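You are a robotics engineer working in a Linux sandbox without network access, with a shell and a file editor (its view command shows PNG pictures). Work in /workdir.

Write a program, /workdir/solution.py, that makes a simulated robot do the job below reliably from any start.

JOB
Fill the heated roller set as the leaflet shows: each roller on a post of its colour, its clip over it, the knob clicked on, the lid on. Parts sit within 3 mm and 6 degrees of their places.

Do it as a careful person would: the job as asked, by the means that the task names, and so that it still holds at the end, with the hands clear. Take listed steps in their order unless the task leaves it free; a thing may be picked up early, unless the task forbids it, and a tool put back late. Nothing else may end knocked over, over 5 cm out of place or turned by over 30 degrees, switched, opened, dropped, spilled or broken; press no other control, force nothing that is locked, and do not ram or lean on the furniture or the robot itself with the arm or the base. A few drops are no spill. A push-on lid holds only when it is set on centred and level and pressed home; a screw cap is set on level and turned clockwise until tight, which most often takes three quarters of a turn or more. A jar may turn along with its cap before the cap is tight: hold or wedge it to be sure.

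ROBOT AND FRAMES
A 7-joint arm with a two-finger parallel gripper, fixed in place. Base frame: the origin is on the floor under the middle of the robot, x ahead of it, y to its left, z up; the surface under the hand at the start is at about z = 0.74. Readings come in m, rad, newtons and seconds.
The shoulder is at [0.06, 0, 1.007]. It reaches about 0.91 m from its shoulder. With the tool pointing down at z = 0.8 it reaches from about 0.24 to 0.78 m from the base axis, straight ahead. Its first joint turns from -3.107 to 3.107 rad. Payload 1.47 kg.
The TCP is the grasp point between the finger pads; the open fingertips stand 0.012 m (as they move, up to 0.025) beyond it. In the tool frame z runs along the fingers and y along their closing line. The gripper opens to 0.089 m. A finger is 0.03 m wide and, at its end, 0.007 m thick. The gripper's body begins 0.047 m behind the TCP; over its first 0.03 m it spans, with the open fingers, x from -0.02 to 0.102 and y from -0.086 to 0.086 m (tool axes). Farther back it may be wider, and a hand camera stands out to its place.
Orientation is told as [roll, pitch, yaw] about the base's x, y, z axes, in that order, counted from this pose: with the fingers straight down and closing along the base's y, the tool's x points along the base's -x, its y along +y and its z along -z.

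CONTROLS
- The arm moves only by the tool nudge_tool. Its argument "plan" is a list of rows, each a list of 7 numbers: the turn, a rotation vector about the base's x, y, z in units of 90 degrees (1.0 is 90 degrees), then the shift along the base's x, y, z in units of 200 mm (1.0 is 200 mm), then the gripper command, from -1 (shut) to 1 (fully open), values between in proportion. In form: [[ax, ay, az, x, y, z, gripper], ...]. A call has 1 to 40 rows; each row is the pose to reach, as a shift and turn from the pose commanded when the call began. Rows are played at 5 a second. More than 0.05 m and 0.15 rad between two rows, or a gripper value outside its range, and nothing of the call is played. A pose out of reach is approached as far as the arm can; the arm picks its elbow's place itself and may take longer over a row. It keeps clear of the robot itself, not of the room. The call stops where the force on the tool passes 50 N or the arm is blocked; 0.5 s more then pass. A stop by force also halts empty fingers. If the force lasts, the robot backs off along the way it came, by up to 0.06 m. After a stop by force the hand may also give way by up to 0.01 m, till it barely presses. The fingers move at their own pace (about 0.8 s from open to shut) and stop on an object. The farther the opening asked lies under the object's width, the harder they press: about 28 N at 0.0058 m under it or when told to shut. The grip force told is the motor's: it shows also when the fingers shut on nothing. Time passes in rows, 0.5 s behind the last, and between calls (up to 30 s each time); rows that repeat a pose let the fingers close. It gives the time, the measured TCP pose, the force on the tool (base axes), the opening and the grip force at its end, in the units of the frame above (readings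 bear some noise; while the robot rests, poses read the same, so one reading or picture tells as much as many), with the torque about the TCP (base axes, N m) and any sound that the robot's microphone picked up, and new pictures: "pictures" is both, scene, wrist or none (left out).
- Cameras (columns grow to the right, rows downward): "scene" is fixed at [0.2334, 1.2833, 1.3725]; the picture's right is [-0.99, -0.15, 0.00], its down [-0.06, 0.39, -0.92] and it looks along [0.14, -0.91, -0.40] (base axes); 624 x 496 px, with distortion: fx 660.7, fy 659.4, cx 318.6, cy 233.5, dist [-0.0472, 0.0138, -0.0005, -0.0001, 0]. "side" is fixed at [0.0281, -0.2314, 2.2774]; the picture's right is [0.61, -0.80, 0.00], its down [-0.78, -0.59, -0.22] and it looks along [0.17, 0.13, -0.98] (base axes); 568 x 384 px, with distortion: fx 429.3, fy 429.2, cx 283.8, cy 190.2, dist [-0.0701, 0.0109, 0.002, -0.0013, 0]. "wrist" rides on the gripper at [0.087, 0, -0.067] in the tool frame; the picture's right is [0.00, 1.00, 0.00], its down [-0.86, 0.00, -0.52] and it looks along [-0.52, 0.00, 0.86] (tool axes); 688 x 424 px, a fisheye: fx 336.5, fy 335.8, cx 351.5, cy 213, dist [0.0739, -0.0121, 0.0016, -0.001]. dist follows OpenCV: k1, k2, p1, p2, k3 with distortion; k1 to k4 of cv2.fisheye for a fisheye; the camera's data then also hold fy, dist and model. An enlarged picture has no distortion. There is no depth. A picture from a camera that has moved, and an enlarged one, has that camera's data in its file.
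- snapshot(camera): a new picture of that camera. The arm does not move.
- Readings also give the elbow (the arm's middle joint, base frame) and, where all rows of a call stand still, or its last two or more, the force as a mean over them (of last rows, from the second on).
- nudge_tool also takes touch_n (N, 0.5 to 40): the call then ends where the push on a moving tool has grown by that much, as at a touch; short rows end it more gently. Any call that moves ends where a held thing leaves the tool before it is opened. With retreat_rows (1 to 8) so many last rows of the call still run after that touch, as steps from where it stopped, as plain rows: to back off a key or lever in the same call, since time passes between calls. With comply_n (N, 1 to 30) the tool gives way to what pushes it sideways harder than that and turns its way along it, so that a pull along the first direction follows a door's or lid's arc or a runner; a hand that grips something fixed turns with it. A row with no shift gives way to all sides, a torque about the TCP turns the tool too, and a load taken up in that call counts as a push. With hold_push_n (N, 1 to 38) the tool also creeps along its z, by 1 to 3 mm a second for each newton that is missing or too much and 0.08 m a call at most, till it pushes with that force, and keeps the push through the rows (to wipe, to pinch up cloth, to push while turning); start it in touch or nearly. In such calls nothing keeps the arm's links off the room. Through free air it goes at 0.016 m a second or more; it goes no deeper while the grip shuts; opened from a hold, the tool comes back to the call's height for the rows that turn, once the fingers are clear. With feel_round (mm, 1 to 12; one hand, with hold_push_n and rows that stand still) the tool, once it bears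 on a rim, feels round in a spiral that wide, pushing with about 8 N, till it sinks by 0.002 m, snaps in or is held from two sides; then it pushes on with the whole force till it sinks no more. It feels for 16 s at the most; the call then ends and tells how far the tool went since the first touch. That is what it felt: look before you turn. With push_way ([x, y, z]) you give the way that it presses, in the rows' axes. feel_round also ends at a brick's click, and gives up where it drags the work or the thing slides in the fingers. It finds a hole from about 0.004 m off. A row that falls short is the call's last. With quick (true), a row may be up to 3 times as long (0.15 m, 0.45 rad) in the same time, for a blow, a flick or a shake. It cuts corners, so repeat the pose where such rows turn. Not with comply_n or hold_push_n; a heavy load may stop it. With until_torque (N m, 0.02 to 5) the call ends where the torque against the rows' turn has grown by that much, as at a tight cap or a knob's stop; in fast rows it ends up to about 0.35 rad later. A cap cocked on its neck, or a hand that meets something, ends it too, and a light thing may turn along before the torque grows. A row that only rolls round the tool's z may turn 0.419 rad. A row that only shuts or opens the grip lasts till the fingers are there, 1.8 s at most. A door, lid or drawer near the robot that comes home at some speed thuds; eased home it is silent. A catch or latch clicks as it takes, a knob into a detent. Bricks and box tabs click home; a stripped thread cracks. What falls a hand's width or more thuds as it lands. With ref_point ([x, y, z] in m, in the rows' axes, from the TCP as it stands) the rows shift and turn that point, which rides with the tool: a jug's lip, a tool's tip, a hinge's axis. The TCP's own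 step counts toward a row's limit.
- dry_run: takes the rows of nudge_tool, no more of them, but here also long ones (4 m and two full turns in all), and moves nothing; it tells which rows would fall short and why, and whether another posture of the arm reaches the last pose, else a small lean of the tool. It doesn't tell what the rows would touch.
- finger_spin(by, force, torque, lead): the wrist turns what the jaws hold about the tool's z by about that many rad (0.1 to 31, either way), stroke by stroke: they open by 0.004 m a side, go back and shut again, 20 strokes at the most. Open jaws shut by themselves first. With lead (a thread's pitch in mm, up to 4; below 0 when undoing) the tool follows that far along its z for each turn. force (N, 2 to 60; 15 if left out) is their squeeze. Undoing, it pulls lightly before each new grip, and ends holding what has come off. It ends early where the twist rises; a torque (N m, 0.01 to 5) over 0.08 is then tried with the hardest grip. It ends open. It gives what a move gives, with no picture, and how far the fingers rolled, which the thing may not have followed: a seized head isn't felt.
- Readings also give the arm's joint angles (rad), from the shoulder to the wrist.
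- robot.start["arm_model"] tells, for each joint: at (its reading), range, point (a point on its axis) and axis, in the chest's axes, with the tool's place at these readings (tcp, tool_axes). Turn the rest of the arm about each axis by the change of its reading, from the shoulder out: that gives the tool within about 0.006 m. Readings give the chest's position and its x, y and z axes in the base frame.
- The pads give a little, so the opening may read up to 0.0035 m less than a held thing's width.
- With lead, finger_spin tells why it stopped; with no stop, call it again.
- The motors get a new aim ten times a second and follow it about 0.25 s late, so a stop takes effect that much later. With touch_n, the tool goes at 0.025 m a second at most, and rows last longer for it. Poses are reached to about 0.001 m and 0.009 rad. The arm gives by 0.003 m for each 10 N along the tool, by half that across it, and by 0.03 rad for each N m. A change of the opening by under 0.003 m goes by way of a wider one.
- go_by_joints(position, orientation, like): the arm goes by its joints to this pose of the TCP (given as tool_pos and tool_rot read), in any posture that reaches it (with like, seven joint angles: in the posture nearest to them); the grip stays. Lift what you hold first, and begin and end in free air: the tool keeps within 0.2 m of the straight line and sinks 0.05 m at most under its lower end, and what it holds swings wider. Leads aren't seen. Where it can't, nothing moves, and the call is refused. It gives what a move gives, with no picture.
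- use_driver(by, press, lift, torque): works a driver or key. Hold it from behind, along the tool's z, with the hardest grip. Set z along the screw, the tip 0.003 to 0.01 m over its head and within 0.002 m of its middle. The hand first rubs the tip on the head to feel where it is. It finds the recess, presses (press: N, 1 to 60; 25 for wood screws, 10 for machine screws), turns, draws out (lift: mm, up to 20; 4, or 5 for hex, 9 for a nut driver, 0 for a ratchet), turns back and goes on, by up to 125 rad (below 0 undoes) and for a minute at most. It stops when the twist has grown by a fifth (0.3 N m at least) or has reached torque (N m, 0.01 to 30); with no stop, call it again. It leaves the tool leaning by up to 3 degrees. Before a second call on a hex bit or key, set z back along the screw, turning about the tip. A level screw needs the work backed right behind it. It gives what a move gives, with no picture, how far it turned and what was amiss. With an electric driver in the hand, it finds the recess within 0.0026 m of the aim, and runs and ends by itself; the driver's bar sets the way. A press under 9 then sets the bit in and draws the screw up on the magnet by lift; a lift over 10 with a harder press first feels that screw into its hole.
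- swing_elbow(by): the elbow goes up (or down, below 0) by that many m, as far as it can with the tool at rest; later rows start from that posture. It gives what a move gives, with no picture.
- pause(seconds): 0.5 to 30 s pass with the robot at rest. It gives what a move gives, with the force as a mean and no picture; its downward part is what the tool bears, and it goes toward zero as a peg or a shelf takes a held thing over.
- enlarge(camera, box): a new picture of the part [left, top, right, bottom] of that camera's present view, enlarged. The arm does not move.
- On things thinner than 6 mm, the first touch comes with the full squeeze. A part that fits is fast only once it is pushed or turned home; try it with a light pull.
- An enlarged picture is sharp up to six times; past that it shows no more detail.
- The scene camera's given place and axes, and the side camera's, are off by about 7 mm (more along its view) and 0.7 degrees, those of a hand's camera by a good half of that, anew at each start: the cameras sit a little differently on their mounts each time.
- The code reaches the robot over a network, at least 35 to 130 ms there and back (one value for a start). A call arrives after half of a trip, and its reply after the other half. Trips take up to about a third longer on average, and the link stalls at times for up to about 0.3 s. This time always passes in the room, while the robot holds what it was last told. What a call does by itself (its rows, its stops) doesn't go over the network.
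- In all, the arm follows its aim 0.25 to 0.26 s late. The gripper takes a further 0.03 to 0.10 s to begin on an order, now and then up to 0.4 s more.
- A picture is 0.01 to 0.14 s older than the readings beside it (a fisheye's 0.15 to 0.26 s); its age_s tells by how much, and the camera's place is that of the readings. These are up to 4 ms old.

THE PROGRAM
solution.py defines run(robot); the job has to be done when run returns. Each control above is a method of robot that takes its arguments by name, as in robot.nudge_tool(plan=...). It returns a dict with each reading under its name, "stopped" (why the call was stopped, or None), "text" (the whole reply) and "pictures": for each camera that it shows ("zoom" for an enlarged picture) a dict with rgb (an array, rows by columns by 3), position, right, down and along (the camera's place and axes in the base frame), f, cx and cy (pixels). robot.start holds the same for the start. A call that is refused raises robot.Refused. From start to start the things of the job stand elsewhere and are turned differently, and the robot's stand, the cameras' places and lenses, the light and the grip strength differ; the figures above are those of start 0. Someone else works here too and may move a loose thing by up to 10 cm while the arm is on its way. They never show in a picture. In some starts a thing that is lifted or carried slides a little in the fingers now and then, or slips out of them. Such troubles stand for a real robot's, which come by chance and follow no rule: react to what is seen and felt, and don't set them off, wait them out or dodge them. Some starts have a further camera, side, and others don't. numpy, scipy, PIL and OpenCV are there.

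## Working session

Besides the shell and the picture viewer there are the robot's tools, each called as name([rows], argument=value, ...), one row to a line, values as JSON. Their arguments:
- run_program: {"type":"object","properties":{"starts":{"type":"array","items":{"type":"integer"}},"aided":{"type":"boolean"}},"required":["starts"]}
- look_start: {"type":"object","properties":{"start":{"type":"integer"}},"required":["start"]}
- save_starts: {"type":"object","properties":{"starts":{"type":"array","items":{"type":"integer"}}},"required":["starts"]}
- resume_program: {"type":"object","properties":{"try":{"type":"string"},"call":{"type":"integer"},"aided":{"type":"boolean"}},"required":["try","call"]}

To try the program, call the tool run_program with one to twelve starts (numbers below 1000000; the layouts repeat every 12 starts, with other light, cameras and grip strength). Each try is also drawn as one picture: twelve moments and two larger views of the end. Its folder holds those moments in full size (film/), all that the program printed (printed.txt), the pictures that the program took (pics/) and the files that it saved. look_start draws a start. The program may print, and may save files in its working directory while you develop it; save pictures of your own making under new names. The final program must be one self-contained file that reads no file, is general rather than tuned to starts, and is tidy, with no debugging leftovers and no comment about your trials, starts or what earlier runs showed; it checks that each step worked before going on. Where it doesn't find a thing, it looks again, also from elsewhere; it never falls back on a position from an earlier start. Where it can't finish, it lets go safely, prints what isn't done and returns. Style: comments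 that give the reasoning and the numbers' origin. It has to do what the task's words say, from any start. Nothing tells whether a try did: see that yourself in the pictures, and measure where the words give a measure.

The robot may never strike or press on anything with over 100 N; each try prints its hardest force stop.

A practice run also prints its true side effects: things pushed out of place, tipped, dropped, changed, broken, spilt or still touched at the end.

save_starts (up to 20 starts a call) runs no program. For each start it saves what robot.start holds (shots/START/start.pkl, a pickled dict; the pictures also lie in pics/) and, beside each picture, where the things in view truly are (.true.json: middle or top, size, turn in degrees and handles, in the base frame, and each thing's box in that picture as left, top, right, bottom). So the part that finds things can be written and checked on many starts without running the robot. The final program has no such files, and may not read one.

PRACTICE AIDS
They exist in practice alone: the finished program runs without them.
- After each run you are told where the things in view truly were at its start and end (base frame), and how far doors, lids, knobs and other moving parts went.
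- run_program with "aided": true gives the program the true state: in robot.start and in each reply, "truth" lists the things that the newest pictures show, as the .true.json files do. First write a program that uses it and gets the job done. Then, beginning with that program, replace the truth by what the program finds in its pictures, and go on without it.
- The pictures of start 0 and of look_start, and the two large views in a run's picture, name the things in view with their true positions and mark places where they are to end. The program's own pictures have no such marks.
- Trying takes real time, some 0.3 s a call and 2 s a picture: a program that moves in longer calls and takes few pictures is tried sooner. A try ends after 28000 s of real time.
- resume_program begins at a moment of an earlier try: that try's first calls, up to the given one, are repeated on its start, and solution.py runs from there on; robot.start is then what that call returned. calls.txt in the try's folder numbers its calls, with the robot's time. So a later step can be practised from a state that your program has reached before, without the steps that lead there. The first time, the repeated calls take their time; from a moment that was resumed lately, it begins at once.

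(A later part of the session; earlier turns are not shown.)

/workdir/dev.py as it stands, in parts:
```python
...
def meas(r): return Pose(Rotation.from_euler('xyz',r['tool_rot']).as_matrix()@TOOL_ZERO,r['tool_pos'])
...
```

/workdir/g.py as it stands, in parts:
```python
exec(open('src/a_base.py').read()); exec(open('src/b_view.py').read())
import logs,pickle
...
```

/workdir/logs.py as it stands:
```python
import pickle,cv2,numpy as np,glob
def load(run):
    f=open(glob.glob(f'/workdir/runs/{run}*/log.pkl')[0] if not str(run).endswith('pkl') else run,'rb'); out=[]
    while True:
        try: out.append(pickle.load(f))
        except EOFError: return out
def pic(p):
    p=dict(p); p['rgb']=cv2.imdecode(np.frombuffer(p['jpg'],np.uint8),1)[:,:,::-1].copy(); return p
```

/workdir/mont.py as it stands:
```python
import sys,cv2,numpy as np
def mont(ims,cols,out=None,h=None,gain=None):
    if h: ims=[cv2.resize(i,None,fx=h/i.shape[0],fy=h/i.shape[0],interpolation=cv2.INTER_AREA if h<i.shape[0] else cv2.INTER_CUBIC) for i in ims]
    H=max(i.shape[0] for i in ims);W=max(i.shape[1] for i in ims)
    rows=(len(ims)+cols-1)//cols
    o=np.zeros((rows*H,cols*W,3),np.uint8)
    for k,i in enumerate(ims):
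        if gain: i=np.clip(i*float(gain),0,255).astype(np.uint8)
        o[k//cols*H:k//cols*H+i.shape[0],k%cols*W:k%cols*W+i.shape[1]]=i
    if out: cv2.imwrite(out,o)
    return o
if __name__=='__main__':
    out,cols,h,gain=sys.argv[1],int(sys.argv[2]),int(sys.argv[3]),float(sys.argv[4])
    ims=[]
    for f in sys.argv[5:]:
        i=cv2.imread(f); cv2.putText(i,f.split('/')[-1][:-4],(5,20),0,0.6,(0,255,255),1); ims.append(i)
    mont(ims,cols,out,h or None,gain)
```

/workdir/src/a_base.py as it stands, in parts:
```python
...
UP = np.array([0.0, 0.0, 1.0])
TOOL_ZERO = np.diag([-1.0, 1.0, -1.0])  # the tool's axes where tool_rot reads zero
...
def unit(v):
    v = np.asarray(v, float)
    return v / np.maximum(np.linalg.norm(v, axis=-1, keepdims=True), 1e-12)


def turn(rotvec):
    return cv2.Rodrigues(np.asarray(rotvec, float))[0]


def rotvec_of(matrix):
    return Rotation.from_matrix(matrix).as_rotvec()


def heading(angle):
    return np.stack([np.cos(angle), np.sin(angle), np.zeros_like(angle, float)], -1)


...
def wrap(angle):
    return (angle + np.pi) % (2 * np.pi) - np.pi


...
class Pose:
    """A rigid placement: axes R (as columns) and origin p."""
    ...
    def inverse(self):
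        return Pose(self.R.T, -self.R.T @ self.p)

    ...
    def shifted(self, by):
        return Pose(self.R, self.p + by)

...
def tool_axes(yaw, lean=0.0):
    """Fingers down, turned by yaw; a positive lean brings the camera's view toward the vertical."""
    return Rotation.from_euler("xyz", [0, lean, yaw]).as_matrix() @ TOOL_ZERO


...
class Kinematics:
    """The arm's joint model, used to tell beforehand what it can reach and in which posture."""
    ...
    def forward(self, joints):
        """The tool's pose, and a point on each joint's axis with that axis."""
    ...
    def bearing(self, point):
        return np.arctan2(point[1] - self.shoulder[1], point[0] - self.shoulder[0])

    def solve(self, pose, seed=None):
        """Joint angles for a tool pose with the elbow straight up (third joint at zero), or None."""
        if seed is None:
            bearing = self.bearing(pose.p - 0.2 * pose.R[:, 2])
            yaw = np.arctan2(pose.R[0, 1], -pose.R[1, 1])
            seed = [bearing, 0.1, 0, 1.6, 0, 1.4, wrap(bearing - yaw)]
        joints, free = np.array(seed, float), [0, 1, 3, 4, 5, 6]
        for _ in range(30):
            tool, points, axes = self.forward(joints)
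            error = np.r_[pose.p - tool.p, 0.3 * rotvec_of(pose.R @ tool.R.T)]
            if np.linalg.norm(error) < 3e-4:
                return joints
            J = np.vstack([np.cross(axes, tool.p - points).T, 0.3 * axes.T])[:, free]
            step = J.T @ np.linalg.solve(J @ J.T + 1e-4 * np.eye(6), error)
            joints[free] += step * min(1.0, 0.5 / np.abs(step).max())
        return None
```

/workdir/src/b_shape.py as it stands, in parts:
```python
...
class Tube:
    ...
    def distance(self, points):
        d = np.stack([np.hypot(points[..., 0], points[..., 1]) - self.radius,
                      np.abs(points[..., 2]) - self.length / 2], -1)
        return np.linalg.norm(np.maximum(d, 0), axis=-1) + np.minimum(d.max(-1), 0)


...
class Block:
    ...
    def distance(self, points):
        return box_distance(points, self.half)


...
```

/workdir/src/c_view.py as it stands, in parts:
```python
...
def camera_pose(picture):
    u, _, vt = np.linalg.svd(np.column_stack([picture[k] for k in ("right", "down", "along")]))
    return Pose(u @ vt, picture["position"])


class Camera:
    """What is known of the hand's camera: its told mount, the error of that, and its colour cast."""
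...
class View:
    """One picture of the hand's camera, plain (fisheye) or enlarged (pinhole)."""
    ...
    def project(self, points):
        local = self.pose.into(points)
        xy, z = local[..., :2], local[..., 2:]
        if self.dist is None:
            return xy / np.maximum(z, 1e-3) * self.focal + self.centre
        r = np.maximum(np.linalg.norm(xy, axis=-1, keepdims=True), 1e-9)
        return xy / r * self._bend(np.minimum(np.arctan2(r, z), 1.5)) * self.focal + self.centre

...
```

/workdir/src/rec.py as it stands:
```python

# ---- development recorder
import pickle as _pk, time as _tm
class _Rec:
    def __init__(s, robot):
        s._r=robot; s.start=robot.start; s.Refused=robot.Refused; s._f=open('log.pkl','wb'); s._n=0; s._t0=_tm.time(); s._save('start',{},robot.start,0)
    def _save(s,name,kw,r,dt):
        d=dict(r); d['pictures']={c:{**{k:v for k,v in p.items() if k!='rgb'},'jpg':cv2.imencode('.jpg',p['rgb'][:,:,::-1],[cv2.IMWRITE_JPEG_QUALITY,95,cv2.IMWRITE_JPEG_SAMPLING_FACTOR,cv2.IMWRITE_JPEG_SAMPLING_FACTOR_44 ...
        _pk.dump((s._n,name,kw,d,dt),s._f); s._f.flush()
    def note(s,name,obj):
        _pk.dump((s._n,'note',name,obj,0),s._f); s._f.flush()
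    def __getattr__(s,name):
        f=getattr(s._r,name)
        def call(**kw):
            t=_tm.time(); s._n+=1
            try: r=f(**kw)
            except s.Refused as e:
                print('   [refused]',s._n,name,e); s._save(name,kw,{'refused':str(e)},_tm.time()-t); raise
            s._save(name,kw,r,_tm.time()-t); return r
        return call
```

```bash
cd /workdir && cat > t5.py <<'E'
from dev import *
L=logs.load('008_start3'); st=L[0][3]; cam=Camera(st['pictures']['wrist'],meas(st))
for n,name,kw,r,dt in L[1:34]:
    if name=='note': print(r); continue
    if 'refused' in r: continue
    if name=='go_by_joints': print(n,name,r['time'],np.array(kw['position'])*1e3,np.array(r['tool_pos'])*1e3,r['tool_rot'],r['joint angles'],r['chest position'],r['chest axes'])
    else:
        for c,p in r['pictures'].items():
            T=camera_pose(p)@cam.mount.inverse(); print('    ',name,r.get('time'),T.p*1e3,p.get('age_s'))
print(r['text'])
L=logs.load('005_start0')
print([(n,name) for n,name,kw,r,dt in L[1:34]])
E
python t5.py
```

```text
survey
1 go_by_joints 3.2 [ 379.63 -224.9  1121.83] [ 379.6 -225.4 1121.9] [-0.002, 0.452, 2.525] [-0.597, -0.646, -0.014, 2.33, -0.01, 1.005, 0.01] [0.0001, 0.0001, 1.0069] [[1.0, 0.0, 0.0], [0.0, 1.0, 0.0], [0.0, 0.0, 1.0]]
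     snapshot None [ 378.67 -225.52 1121.98] 0.195
3 go_by_joints 4.7 [ 583.84 -161.54 1114.92] [ 583.9 -161.2 1114.9] [0.004, 0.618, 2.842] [-0.304, -0.199, 0.005, 2.084, -0.005, 0.639, 0.007] [0.0002, 0.0001, 1.0069] [[1.0, 0.0001, 0.0], [-0.0001, 1.0, 0.0], [0.0, 0.0, 1.0]]
     snapshot None [ 582.76 -161.46 1115.  ] 0.193
5 go_by_joints 6.1 [ 450.86    5.88 1121.83] [ 450.8    6.9 1122.7] [0.009, 0.457, -3.122] [0.01, -0.649, 0.009, 2.334, -0.003, 1.002, 0.002] [-0.0, 0.0001, 1.0069] [[1.0, 0.0, 0.0], [0.0, 1.0, 0.0], [0.0, 0.0, 1.0]]
     snapshot None [ 449.75    6.25 1122.45] 0.208
7 go_by_joints 8.2 [ 578.83  177.18 1114.92] [ 578.2  176.1 1114.5] [0.0, 0.618, -2.817] [0.305, -0.201, 0.021, 2.089, 0.005, 0.635, -0.002] [0.0001, 0.0001, 1.0069] [[1.0, 0.0, 0.0], [0.0, 1.0, 0.0], [0.0, 0.0, 1.0]]
     snapshot None [ 577.53  175.56 1114.56] 0.206
9 go_by_joints 10.3 [ 372.83  234.46 1121.83] [ 373.7  234.5 1121.3] [0.0, 0.454, -2.499] [0.641, -0.644, 0.002, 2.332, 0.002, 1.0, -0.002] [0.0001, 0.0001, 1.0069] [[1.0, 0.0, 0.0], [0.0, 1.0, 0.0], [0.0, 0.0, 1.0]]
     snapshot None [ 373.07  234.04 1121.37] 0.19
11 go_by_joints 11.7 [ 375.68  448.26 1114.92] [ 375.8  448.4 1113.3] [0.003, 0.613, -2.185] [0.927, -0.195, 0.03, 2.082, 0.002, 0.642, 0.002] [0.0001, 0.0002, 1.0069] [[1.0, 0.0001, 0.0], [-0.0001, 1.0, 0.0], [0.0, 0.0, 1.0]]
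     snapshot None [ 374.54  448.14 1113.92] 0.215
13 go_by_joints 13.0 [ 175.35  373.52 1121.83] [ 175.3  373.3 1121.6] [0.003, 0.456, -1.867] [1.239, -0.649, 0.024, 2.334, 0.019, 1.002, -0.017] [0.0001, 0.0001, 1.0069] [[1.0, 0.0, 0.0], [0.0, 1.0, -0.0001], [0.0, 0.0001, 1.0]]
     snapshot None [ 174.55  372.35 1121.48] 0.207
15 go_by_joints 14.4 [  51.99  548.16 1114.92] [  52.1  548.6 1114.6] [0.0, 0.611, -1.56] [1.529, -0.194, 0.052, 2.077, 0.016, 0.649, -0.007] [0.0001, 0.0002, 1.0069] [[1.0, 0.0001, 0.0], [-0.0001, 1.0, -0.0001], [0.0, 0.0001, 1.0]]
     snapshot None [  51.53  548.1  1114.43] 0.188
17 go_by_joints 15.7 [ -66.15  369.95 1121.83] [ -66.2  369.2 1121.8] [-0.002, 0.452, -1.243] [1.847, -0.649, 0.038, 2.332, 0.038, 1.005, -0.03] [0.0001, 0.0001, 1.0069] [[1.0, 0.0, 0.0], [0.0, 1.0, 0.0], [0.0, 0.0, 1.0]]
     snapshot None [ -66.32  368.9  1122.21] 0.213
cal
19 go_by_joints 19.5 [514.64 326.43 958.95] [515.3 326.4 958.6] [-0.003, 0.002, 1.182] [0.635, 0.309, -0.014, 1.67, 0.002, 1.162, 2.58] [0.0001, 0.0001, 1.0069] [[1.0, -0.0001, 0.0], [0.0001, 1.0, 0.0], [0.0, 0.0, 1.0]]
     enlarge None [515.01 326.79 958.73] 0.202
21 go_by_joints 21.3 [483.32 377.6  992.82] [483.9 377.2 992.7] [0.002, 0.433, 2.484] [0.878, 0.295, 0.016, 1.642, -0.464, 1.232, 1.712] [0.0001, 0.0001, 1.0069] [[1.0, 0.0001, 0.0], [-0.0001, 1.0, 0.0], [0.0, 0.0, 1.0]]
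     enlarge None [482.81 377.66 992.45] 0.207
23 go_by_joints 24.1 [558.24 373.41 964.5 ] [558.8 373.5 963.9] [0.0, -0.103, -2.496] [0.637, 0.665, 0.012, 1.094, -0.007, 1.485, 0.002] [0.0001, 0.0001, 1.0069] [[1.0, 0.0, 0.0], [0.0, 1.0, 0.0], [0.0, 0.0, 1.0]]
     enlarge None [557.83 373.14 964.18] 0.197
25 go_by_joints 26.9 [541.31 300.13 932.82] [541.8 300.3 932.7] [-0.003, 0.43, -1.197] [0.358, 0.346, 0.054, 1.74, 0.466, 1.091, -1.763] [0.0001, 0.0001, 1.0069] [[1.0, 0.0, 0.0], [0.0, 1.0, 0.0], [0.0, 0.0, 1.0]]
     enlarge None [541.7  299.95 932.93] 0.2
27 go_by_joints 28.9 [484.2  343.05 995.25] [484.8 343.  994.4] [0.0, -0.002, 0.105] [0.641, 0.239, 0.044, 1.663, -0.012, 1.237, -2.559] [0.0001, 0.0001, 1.0069] [[1.0, 0.0, 0.0], [0.0, 1.0, 0.0], [0.0, 0.0, 1.0]]
     enlarge None [484.58 343.16 994.69] 0.198
{'name': 'small heated roller', 'centre': [0.285, 0.644, 0.779], 'size': [0.024, 0.024, 0.062], 'yaw': -136.0, 'tilt': 0, 'foot_top_z': [0.748, 0.81]}
29 go_by_joints 33.8 [290.08 645.21 949.32] [290.4 645.1 948.8] [-0.002, 0.099, -2.906] [1.269, 0.787, -0.024, 0.965, -0.068, 1.335, 1.031] [0.0001, 0.0001, 1.0069] [[1.0, 0.0, 0.0], [0.0, 1.0, 0.0], [0.0, 0.0, 1.0]]
     enlarge None [289.49 644.87 949.24] 0.205
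4.10 times; it has an f, cx and cy of its own
[(1, 'go_by_joints'), (2, 'nudge_tool'), (3, 'nudge_tool'), (4, 'nudge_tool'), (5, 'nudge_tool'), (6, 'nudge_tool'), (7, 'nudge_tool'), (8, 'nudge_tool'), (9, 'nudge_tool'), (10, 'nudge_tool'), (11, 'go_by_joints'), (12, 'nudge_tool'), (13, 'enlarge'), (14, 'go_by_joints'), (15, 'nudge_tool'), (16, 'enlarge'), (17, 'go_by_joints'), (18, 'nudge_tool'), (19, 'enlarge'), (20, 'go_by_joints'), (21, 'nudge_tool'), (22, 'enlarge'), (23, 'go_by_joints'), (24, 'nudge_tool'), (25, 'enlarge'), (26, 'go_by_joints'), (27, 'nudge_tool'), (28, 'enlarge'), (29, 'go_by_joints'), (30, 'nudge_tool'), (31, 'enlarge'), (32, 'go_by_joints'), (33, 'nudge_tool')]
```

```bash
cd /workdir
python - <<'E'
import pickle,glob
for s in range(12):
    f=glob.glob(f'/workdir/shots/{s}/start.pkl')
    if f:
        d=pickle.load(open(f[0],'rb')); print(s,d['tool_pos'],d['tool_rot'],d['joint angles'],d['chest position'])
print(d['arm_model'])
E
grep -h -i "hardest\|side eff" -A1 runs/008_start3/*.txt | head; cat runs/005_start0/calls.txt | head -20
```

```text
0 [0.235, -0.2839, 1.0922] [0.0, 0.0, 0.0] [-0.97, -0.487, -0.037, 2.142, -0.017, 1.487, 2.14] [-0.0001, -0.0001, 1.007]
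1 [0.4276, -0.1454, 1.013] [0.0, 0.0, 0.0] [-0.728, -0.291, 0.312, 2.192, 0.094, 1.229, 2.683] [-0.0001, 0.0002, 1.007]
2 [0.3789, 0.0991, 1.0928] [0.0, 0.0, 0.0] [1.189, -0.641, -0.613, 2.121, -0.351, 1.569, -2.466] [-0.0001, 0.0, 1.007]
3 [0.2389, 0.3518, 1.0432] [0.0, 0.0, 0.0] [1.019, -0.286, 0.07, 2.115, 0.019, 1.311, -2.059] [0.0001, 0.0001, 1.0069]
4 [0.4133, 0.3169, 1.0348] [0.0, 0.0, 0.0] [0.726, -0.016, 0.005, 1.864, 0.0, 1.293, -2.41] [0.0, 0.0001, 1.007]
5 [0.3918, -0.0021, 1.0455] [0.0, 0.0, 0.0] [1.424, -1.07, -0.857, 2.215, -0.738, 1.742, -2.377] [0.0001, 0.0, 1.007]
6 [0.4202, -0.1082, 1.0328] [0.0, 0.0, 0.0] [-0.644, -0.367, 0.3, 2.199, 0.11, 1.295, 2.749] [-0.0, 0.0001, 1.0069]
7 [0.3068, 0.3508, 1.0647] [0.0, 0.0, 0.0] [0.939, -0.171, 0.017, 1.944, 0.003, 1.368, -2.187] [0.0001, 0.0, 1.0071]
8 [0.4414, -0.138, 1.0484] [0.0, 0.0, 0.0] [-0.785, -0.271, 0.384, 2.066, 0.105, 1.328, 2.704] [0.0, 0.0, 1.0069]
9 [0.4714, -0.0354, 1.0394] [-0.002, -0.002, 0.0] [1.405, -0.749, -1.094, 2.023, -0.653, 1.531, -2.663] [-0.0, -0.0001, 1.0069]
10 [0.4381, -0.1486, 1.0306] [0.0, 0.0, 0.0] [-0.798, -0.264, 0.375, 2.112, 0.101, 1.278, 2.679] [-0.0, -0.0001, 1.0071]
11 [0.4707, -0.0374, 1.0681] [0.0, 0.0, 0.0] [1.407, -0.726, -1.065, 1.946, -0.62, 1.597, -2.686] [-0.0, 0.0001, 1.0072]
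{'at': [1.40639, -0.72588, -1.06378, 1.94604, -0.62012, 1.5961, -2.68536], 'range': [[-3.05433, 3.05433], [-2.02458, 2.05949], [-3.05433, 3.05433], [-0.05236, 3.15905], [-3.05433, 3.05433], [-1.65806, 3.10669], [-3.05433, 3.05433]], 'point': [[0.06, 0.0, 0.0], [0.06, 0.0, 0.0], [0.0282, -0.1919, 0.2191], [0.0766, -0.1806, 0.2361], [0.4023, -0.0709, 0.308], [0.4023, -0.0709, 0.308], [0.4706, -0.0375, 0.211]], 'axis': [[0.0, 0.0, 1.0], [-0.9865, 0.1636, 0.0], [-0.1086, -0.6548, 0.7479], [-0.372, 0.7245, 0.5803], [0.8975, 0.4402, 0.0258], [-0.4404, 0.8978, -0.0008], [0.0007, -0.0005, -1.0]], 'slides': [False, False, False, False, False, False, False], 'tcp': [0.4707, -0.0375, 0.0612], 'tool_axes': [[-1.0, 0.0002, -0.0007], [0.0002, 1.0, -0.0005], [0.0007, -0.0005, -1.0]]}
1 3.2 s go_by_joints
2 4.3 s nudge_tool
3 6.5 s nudge_tool
4 8.8 s nudge_tool
5 10.9 s nudge_tool
6 13.2 s nudge_tool
7 15.3 s nudge_tool
8 17.6 s nudge_tool
9 19.8 s nudge_tool
10 23.7 s nudge_tool
11 28.1 s go_by_joints
12 29.4 s nudge_tool
13 29.6 s enlarge
14 33.0 s go_by_joints
15 34.4 s nudge_tool
16 34.5 s enlarge
17 40.6 s go_by_joints
18 42.0 s nudge_tool
19 42.1 s enlarge
20 44.5 s go_by_joints
```

```bash
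cd /workdir && python - <<'E'
import re
s=open('src/a_base.py').read()
s=s.replace('''    def solve(self, pose, seed=None):
        """Joint angles for a tool pose with the elbow straight up (third joint at zero), or None."""''','''    def solve(self, pose, seed=None):
        """Joint angles for a tool pose with the elbow straight up (third joint at zero), or None.
        They keep off the joints' stops, since the arm picks a slightly different posture itself."""''')
s=s.replace('''            if np.linalg.norm(error) < 3e-4:
                return joints
''','''            if np.linalg.norm(error) < 3e-4:
                joints[6] = wrap(joints[6])
                return joints if np.all((joints > self.low + 0.15) & (joints < self.high - 0.15)) else None
''')
open('src/a_base.py','w').write(s)
E
cat > src/f_arm.py <<'E'


# ---------------------------------------------------------------- the arm

OPEN = 0.089
GAZE = unit([-0.42, 0, 0.91])  # a line of sight (tool frame) that passes well clear of the fingers


class Arm:
    """Moves the hand and takes its pictures."""

    def __init__(self, robot):
        self.robot, self.reply = robot, robot.start
        self.model = Kinematics(robot.start)
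        self.aim, self.opening = self.tool, OPEN
        self.lens = robot.start["pictures"]["wrist"]
        self.camera = Camera(self.lens, self.tool)

    @property
    def tool(self):
        return Pose(Rotation.from_euler("xyz", self.reply["tool_rot"]).as_matrix() @ TOOL_ZERO, self.reply["tool_pos"])

    @property
    def joints(self):
        return np.array(self.reply["joint angles"])

    @property
    def width(self):
        return self.reply["grip_width"]

    @property
    def force(self):
        return np.array(self.reply["wrist_force"])

    def move(self, *poses, opening=None, speed=0.2, hold=0, **guards):
        """Goes through the poses in straight lines. False if something stopped it."""
        self.opening = self.opening if opening is None else float(np.clip(opening, 0, OPEN))
        path = [self.aim]
        for pose in poses:
            start = path[-1]
            shift, twist = pose.p - start.p, rotvec_of(pose.R @ start.R.T)
            count = int(max(np.linalg.norm(shift) / (0.2 * speed), np.linalg.norm(twist) / 0.14)) + 1
            path += [Pose(turn(twist * s) @ start.R, start.p + shift * s) for s in np.arange(1, count + 1) / count]
        path = (path[1:] or path) + path[-1:] * hold
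        for first in range(0, len(path), 40):
            stretch = path[first:first + 40]
            plan = [np.r_[rotvec_of(pose.R @ self.aim.R.T) / (np.pi / 2), (pose.p - self.aim.p) / 0.2,
                          2 * self.opening / OPEN - 1].tolist() for pose in stretch]
            self.reply = self.robot.nudge_tool(plan=plan, **guards)
            arrived = not self.reply["stopped"] and "out of reach" not in self.reply["text"]
            gave_way = "comply_n" in guards or "hold_push_n" in guards
            self.aim = stretch[-1] if arrived and not gave_way else self.tool
            if not arrived:
                return False
        return True

    def swing(self, pose, goal):
        """Turns all joints evenly to `goal`, the posture for this pose, in hops that are nearly straight."""
        start = self.joints
        hops = int(np.abs((goal - start) / [1.0, 1.2, 2.0, 1.5, 1.5, 1.5, 3.2]).max()) + 1
        for hop in range(hops):
            postures = [start + (goal - start) * (hop + s) / hops for s in np.linspace(0.125, 1, 8)]
            poses = [self.model.forward(joints)[0] for joints in postures]
            if hop == hops - 1:
                poses[-1] = pose
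            if not self._go_by_joints(poses[-1], postures[-1]):
                if not self.move(*poses) or np.abs(self.joints - postures[-1]).max() > 0.15:
                    self._go_by_joints(poses[-1], postures[-1])
        return np.linalg.norm(self.tool.p - pose.p) < 0.01 and np.linalg.norm(self.tool.R - pose.R) < 0.07

    def _go_by_joints(self, pose, joints):
        try:
            self.reply = self.robot.go_by_joints(
                position=pose.p.tolist(), like=joints.tolist(),
                orientation=Rotation.from_matrix(pose.R @ TOOL_ZERO).as_euler("xyz").tolist())
        except self.robot.Refused:
            return False
        stopped = self.reply["stopped"]
        self.reply = self.robot.pause(seconds=0.5)  # the arm lags by 0.25 s, and a picture by as much again
        self.aim = self.tool if stopped else pose
        return True

    def overview(self):
        return View(self.robot.snapshot(camera="wrist")["pictures"]["wrist"], self.camera, self.width)

    def close_up(self, points):
        """An enlarged picture of a square that takes in these points, as far as they are in view."""
        plain = View(self.lens, self.camera, self.width)
        plain.given = self.tool @ self.camera.mount
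        size = np.array([plain.width, plain.height])
        pixels = np.clip(plain.project(points), 0, size)
        half = int(np.clip(np.ptp(pixels, axis=0).max() / 2, 60, plain.height // 2))
        middle = np.clip((pixels.min(0) + pixels.max(0)) / 2, half, size - half).astype(int)
        reply = self.robot.enlarge(camera="wrist", box=np.r_[middle - half, middle + half].tolist())
        return View(reply["pictures"]["zoom"], self.camera, self.width)

    def viewpoint(self, point, distance, yaw, lean):
        """The tool's pose from which the camera sees a point at this distance."""
        R = tool_axes(yaw, lean)
        return Pose(R, point - R @ (self.camera.mount.p + distance * GAZE))
E
cat > src/x3.py <<'E'

def run(robot):
    robot=_Rec(robot); a=Arm(robot); k=a.model
    truth=robot.start['truth']; H=np.array(truth[0]['centre'])
    def go(T):
        q=k.solve(T)
        if q is None: print('no ik',T.p); return False
        ok=a.swing(T,q); print(robot._n,ok,a.reply['time'],np.round((a.tool.p-T.p)*1e3,1),np.round(a.joints-q,2)); return ok
    a.move(a.aim.shifted(UP*(1.12-a.aim.p[2])))
    robot.note('phase','survey')
    for i,az in enumerate(np.radians(np.arange(-80,101,15))):
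        r,lean=[(0.62,0.66),(0.44,0.45)][i%2]
        R=tool_axes(np.pi+az,lean); cam=k.shoulder*[1,1,0]+r*heading(az)+[0,0,1.22]
        if go(Pose(R,cam-R@a.camera.mount.p)): a.overview()
    robot.note('phase','cal'); az0=k.bearing(H)
    for yaw,lean,d in [(2.6,0.0,0.26),(1.3,0.6,0.24),(0,-0.1,0.27),(-1.3,0.43,0.32),(-2.6,0.0,0.3)]:
        if go(a.viewpoint(H,d,az0+np.pi+yaw,lean)): a.close_up(H+0.115*heading(np.arange(12.)*0.52))
    for i,t in enumerate(truth[1:]):
        P=np.array(t['centre']); b=k.bearing(P)
        if i in (0,1,6,7,12,13):
            robot.note('phase',t)
            for yaw in (-1.0,-2.6):
                if go(a.viewpoint(P,0.28,b+np.pi+yaw,0.1)): a.close_up(P+0.04*CORNERS)
    print('real',_tm.time()-robot._t0); print(' '*3000)
E
cat src/a_*.py src/b_*.py src/c_*.py src/f_*.py src/rec.py src/x3.py > solution.py; python -c "import solution"; df -h . | tail -1; du -sh runs
```

```text
/dev/vda        252G  1.7G   80G   3% /
247M	runs
```

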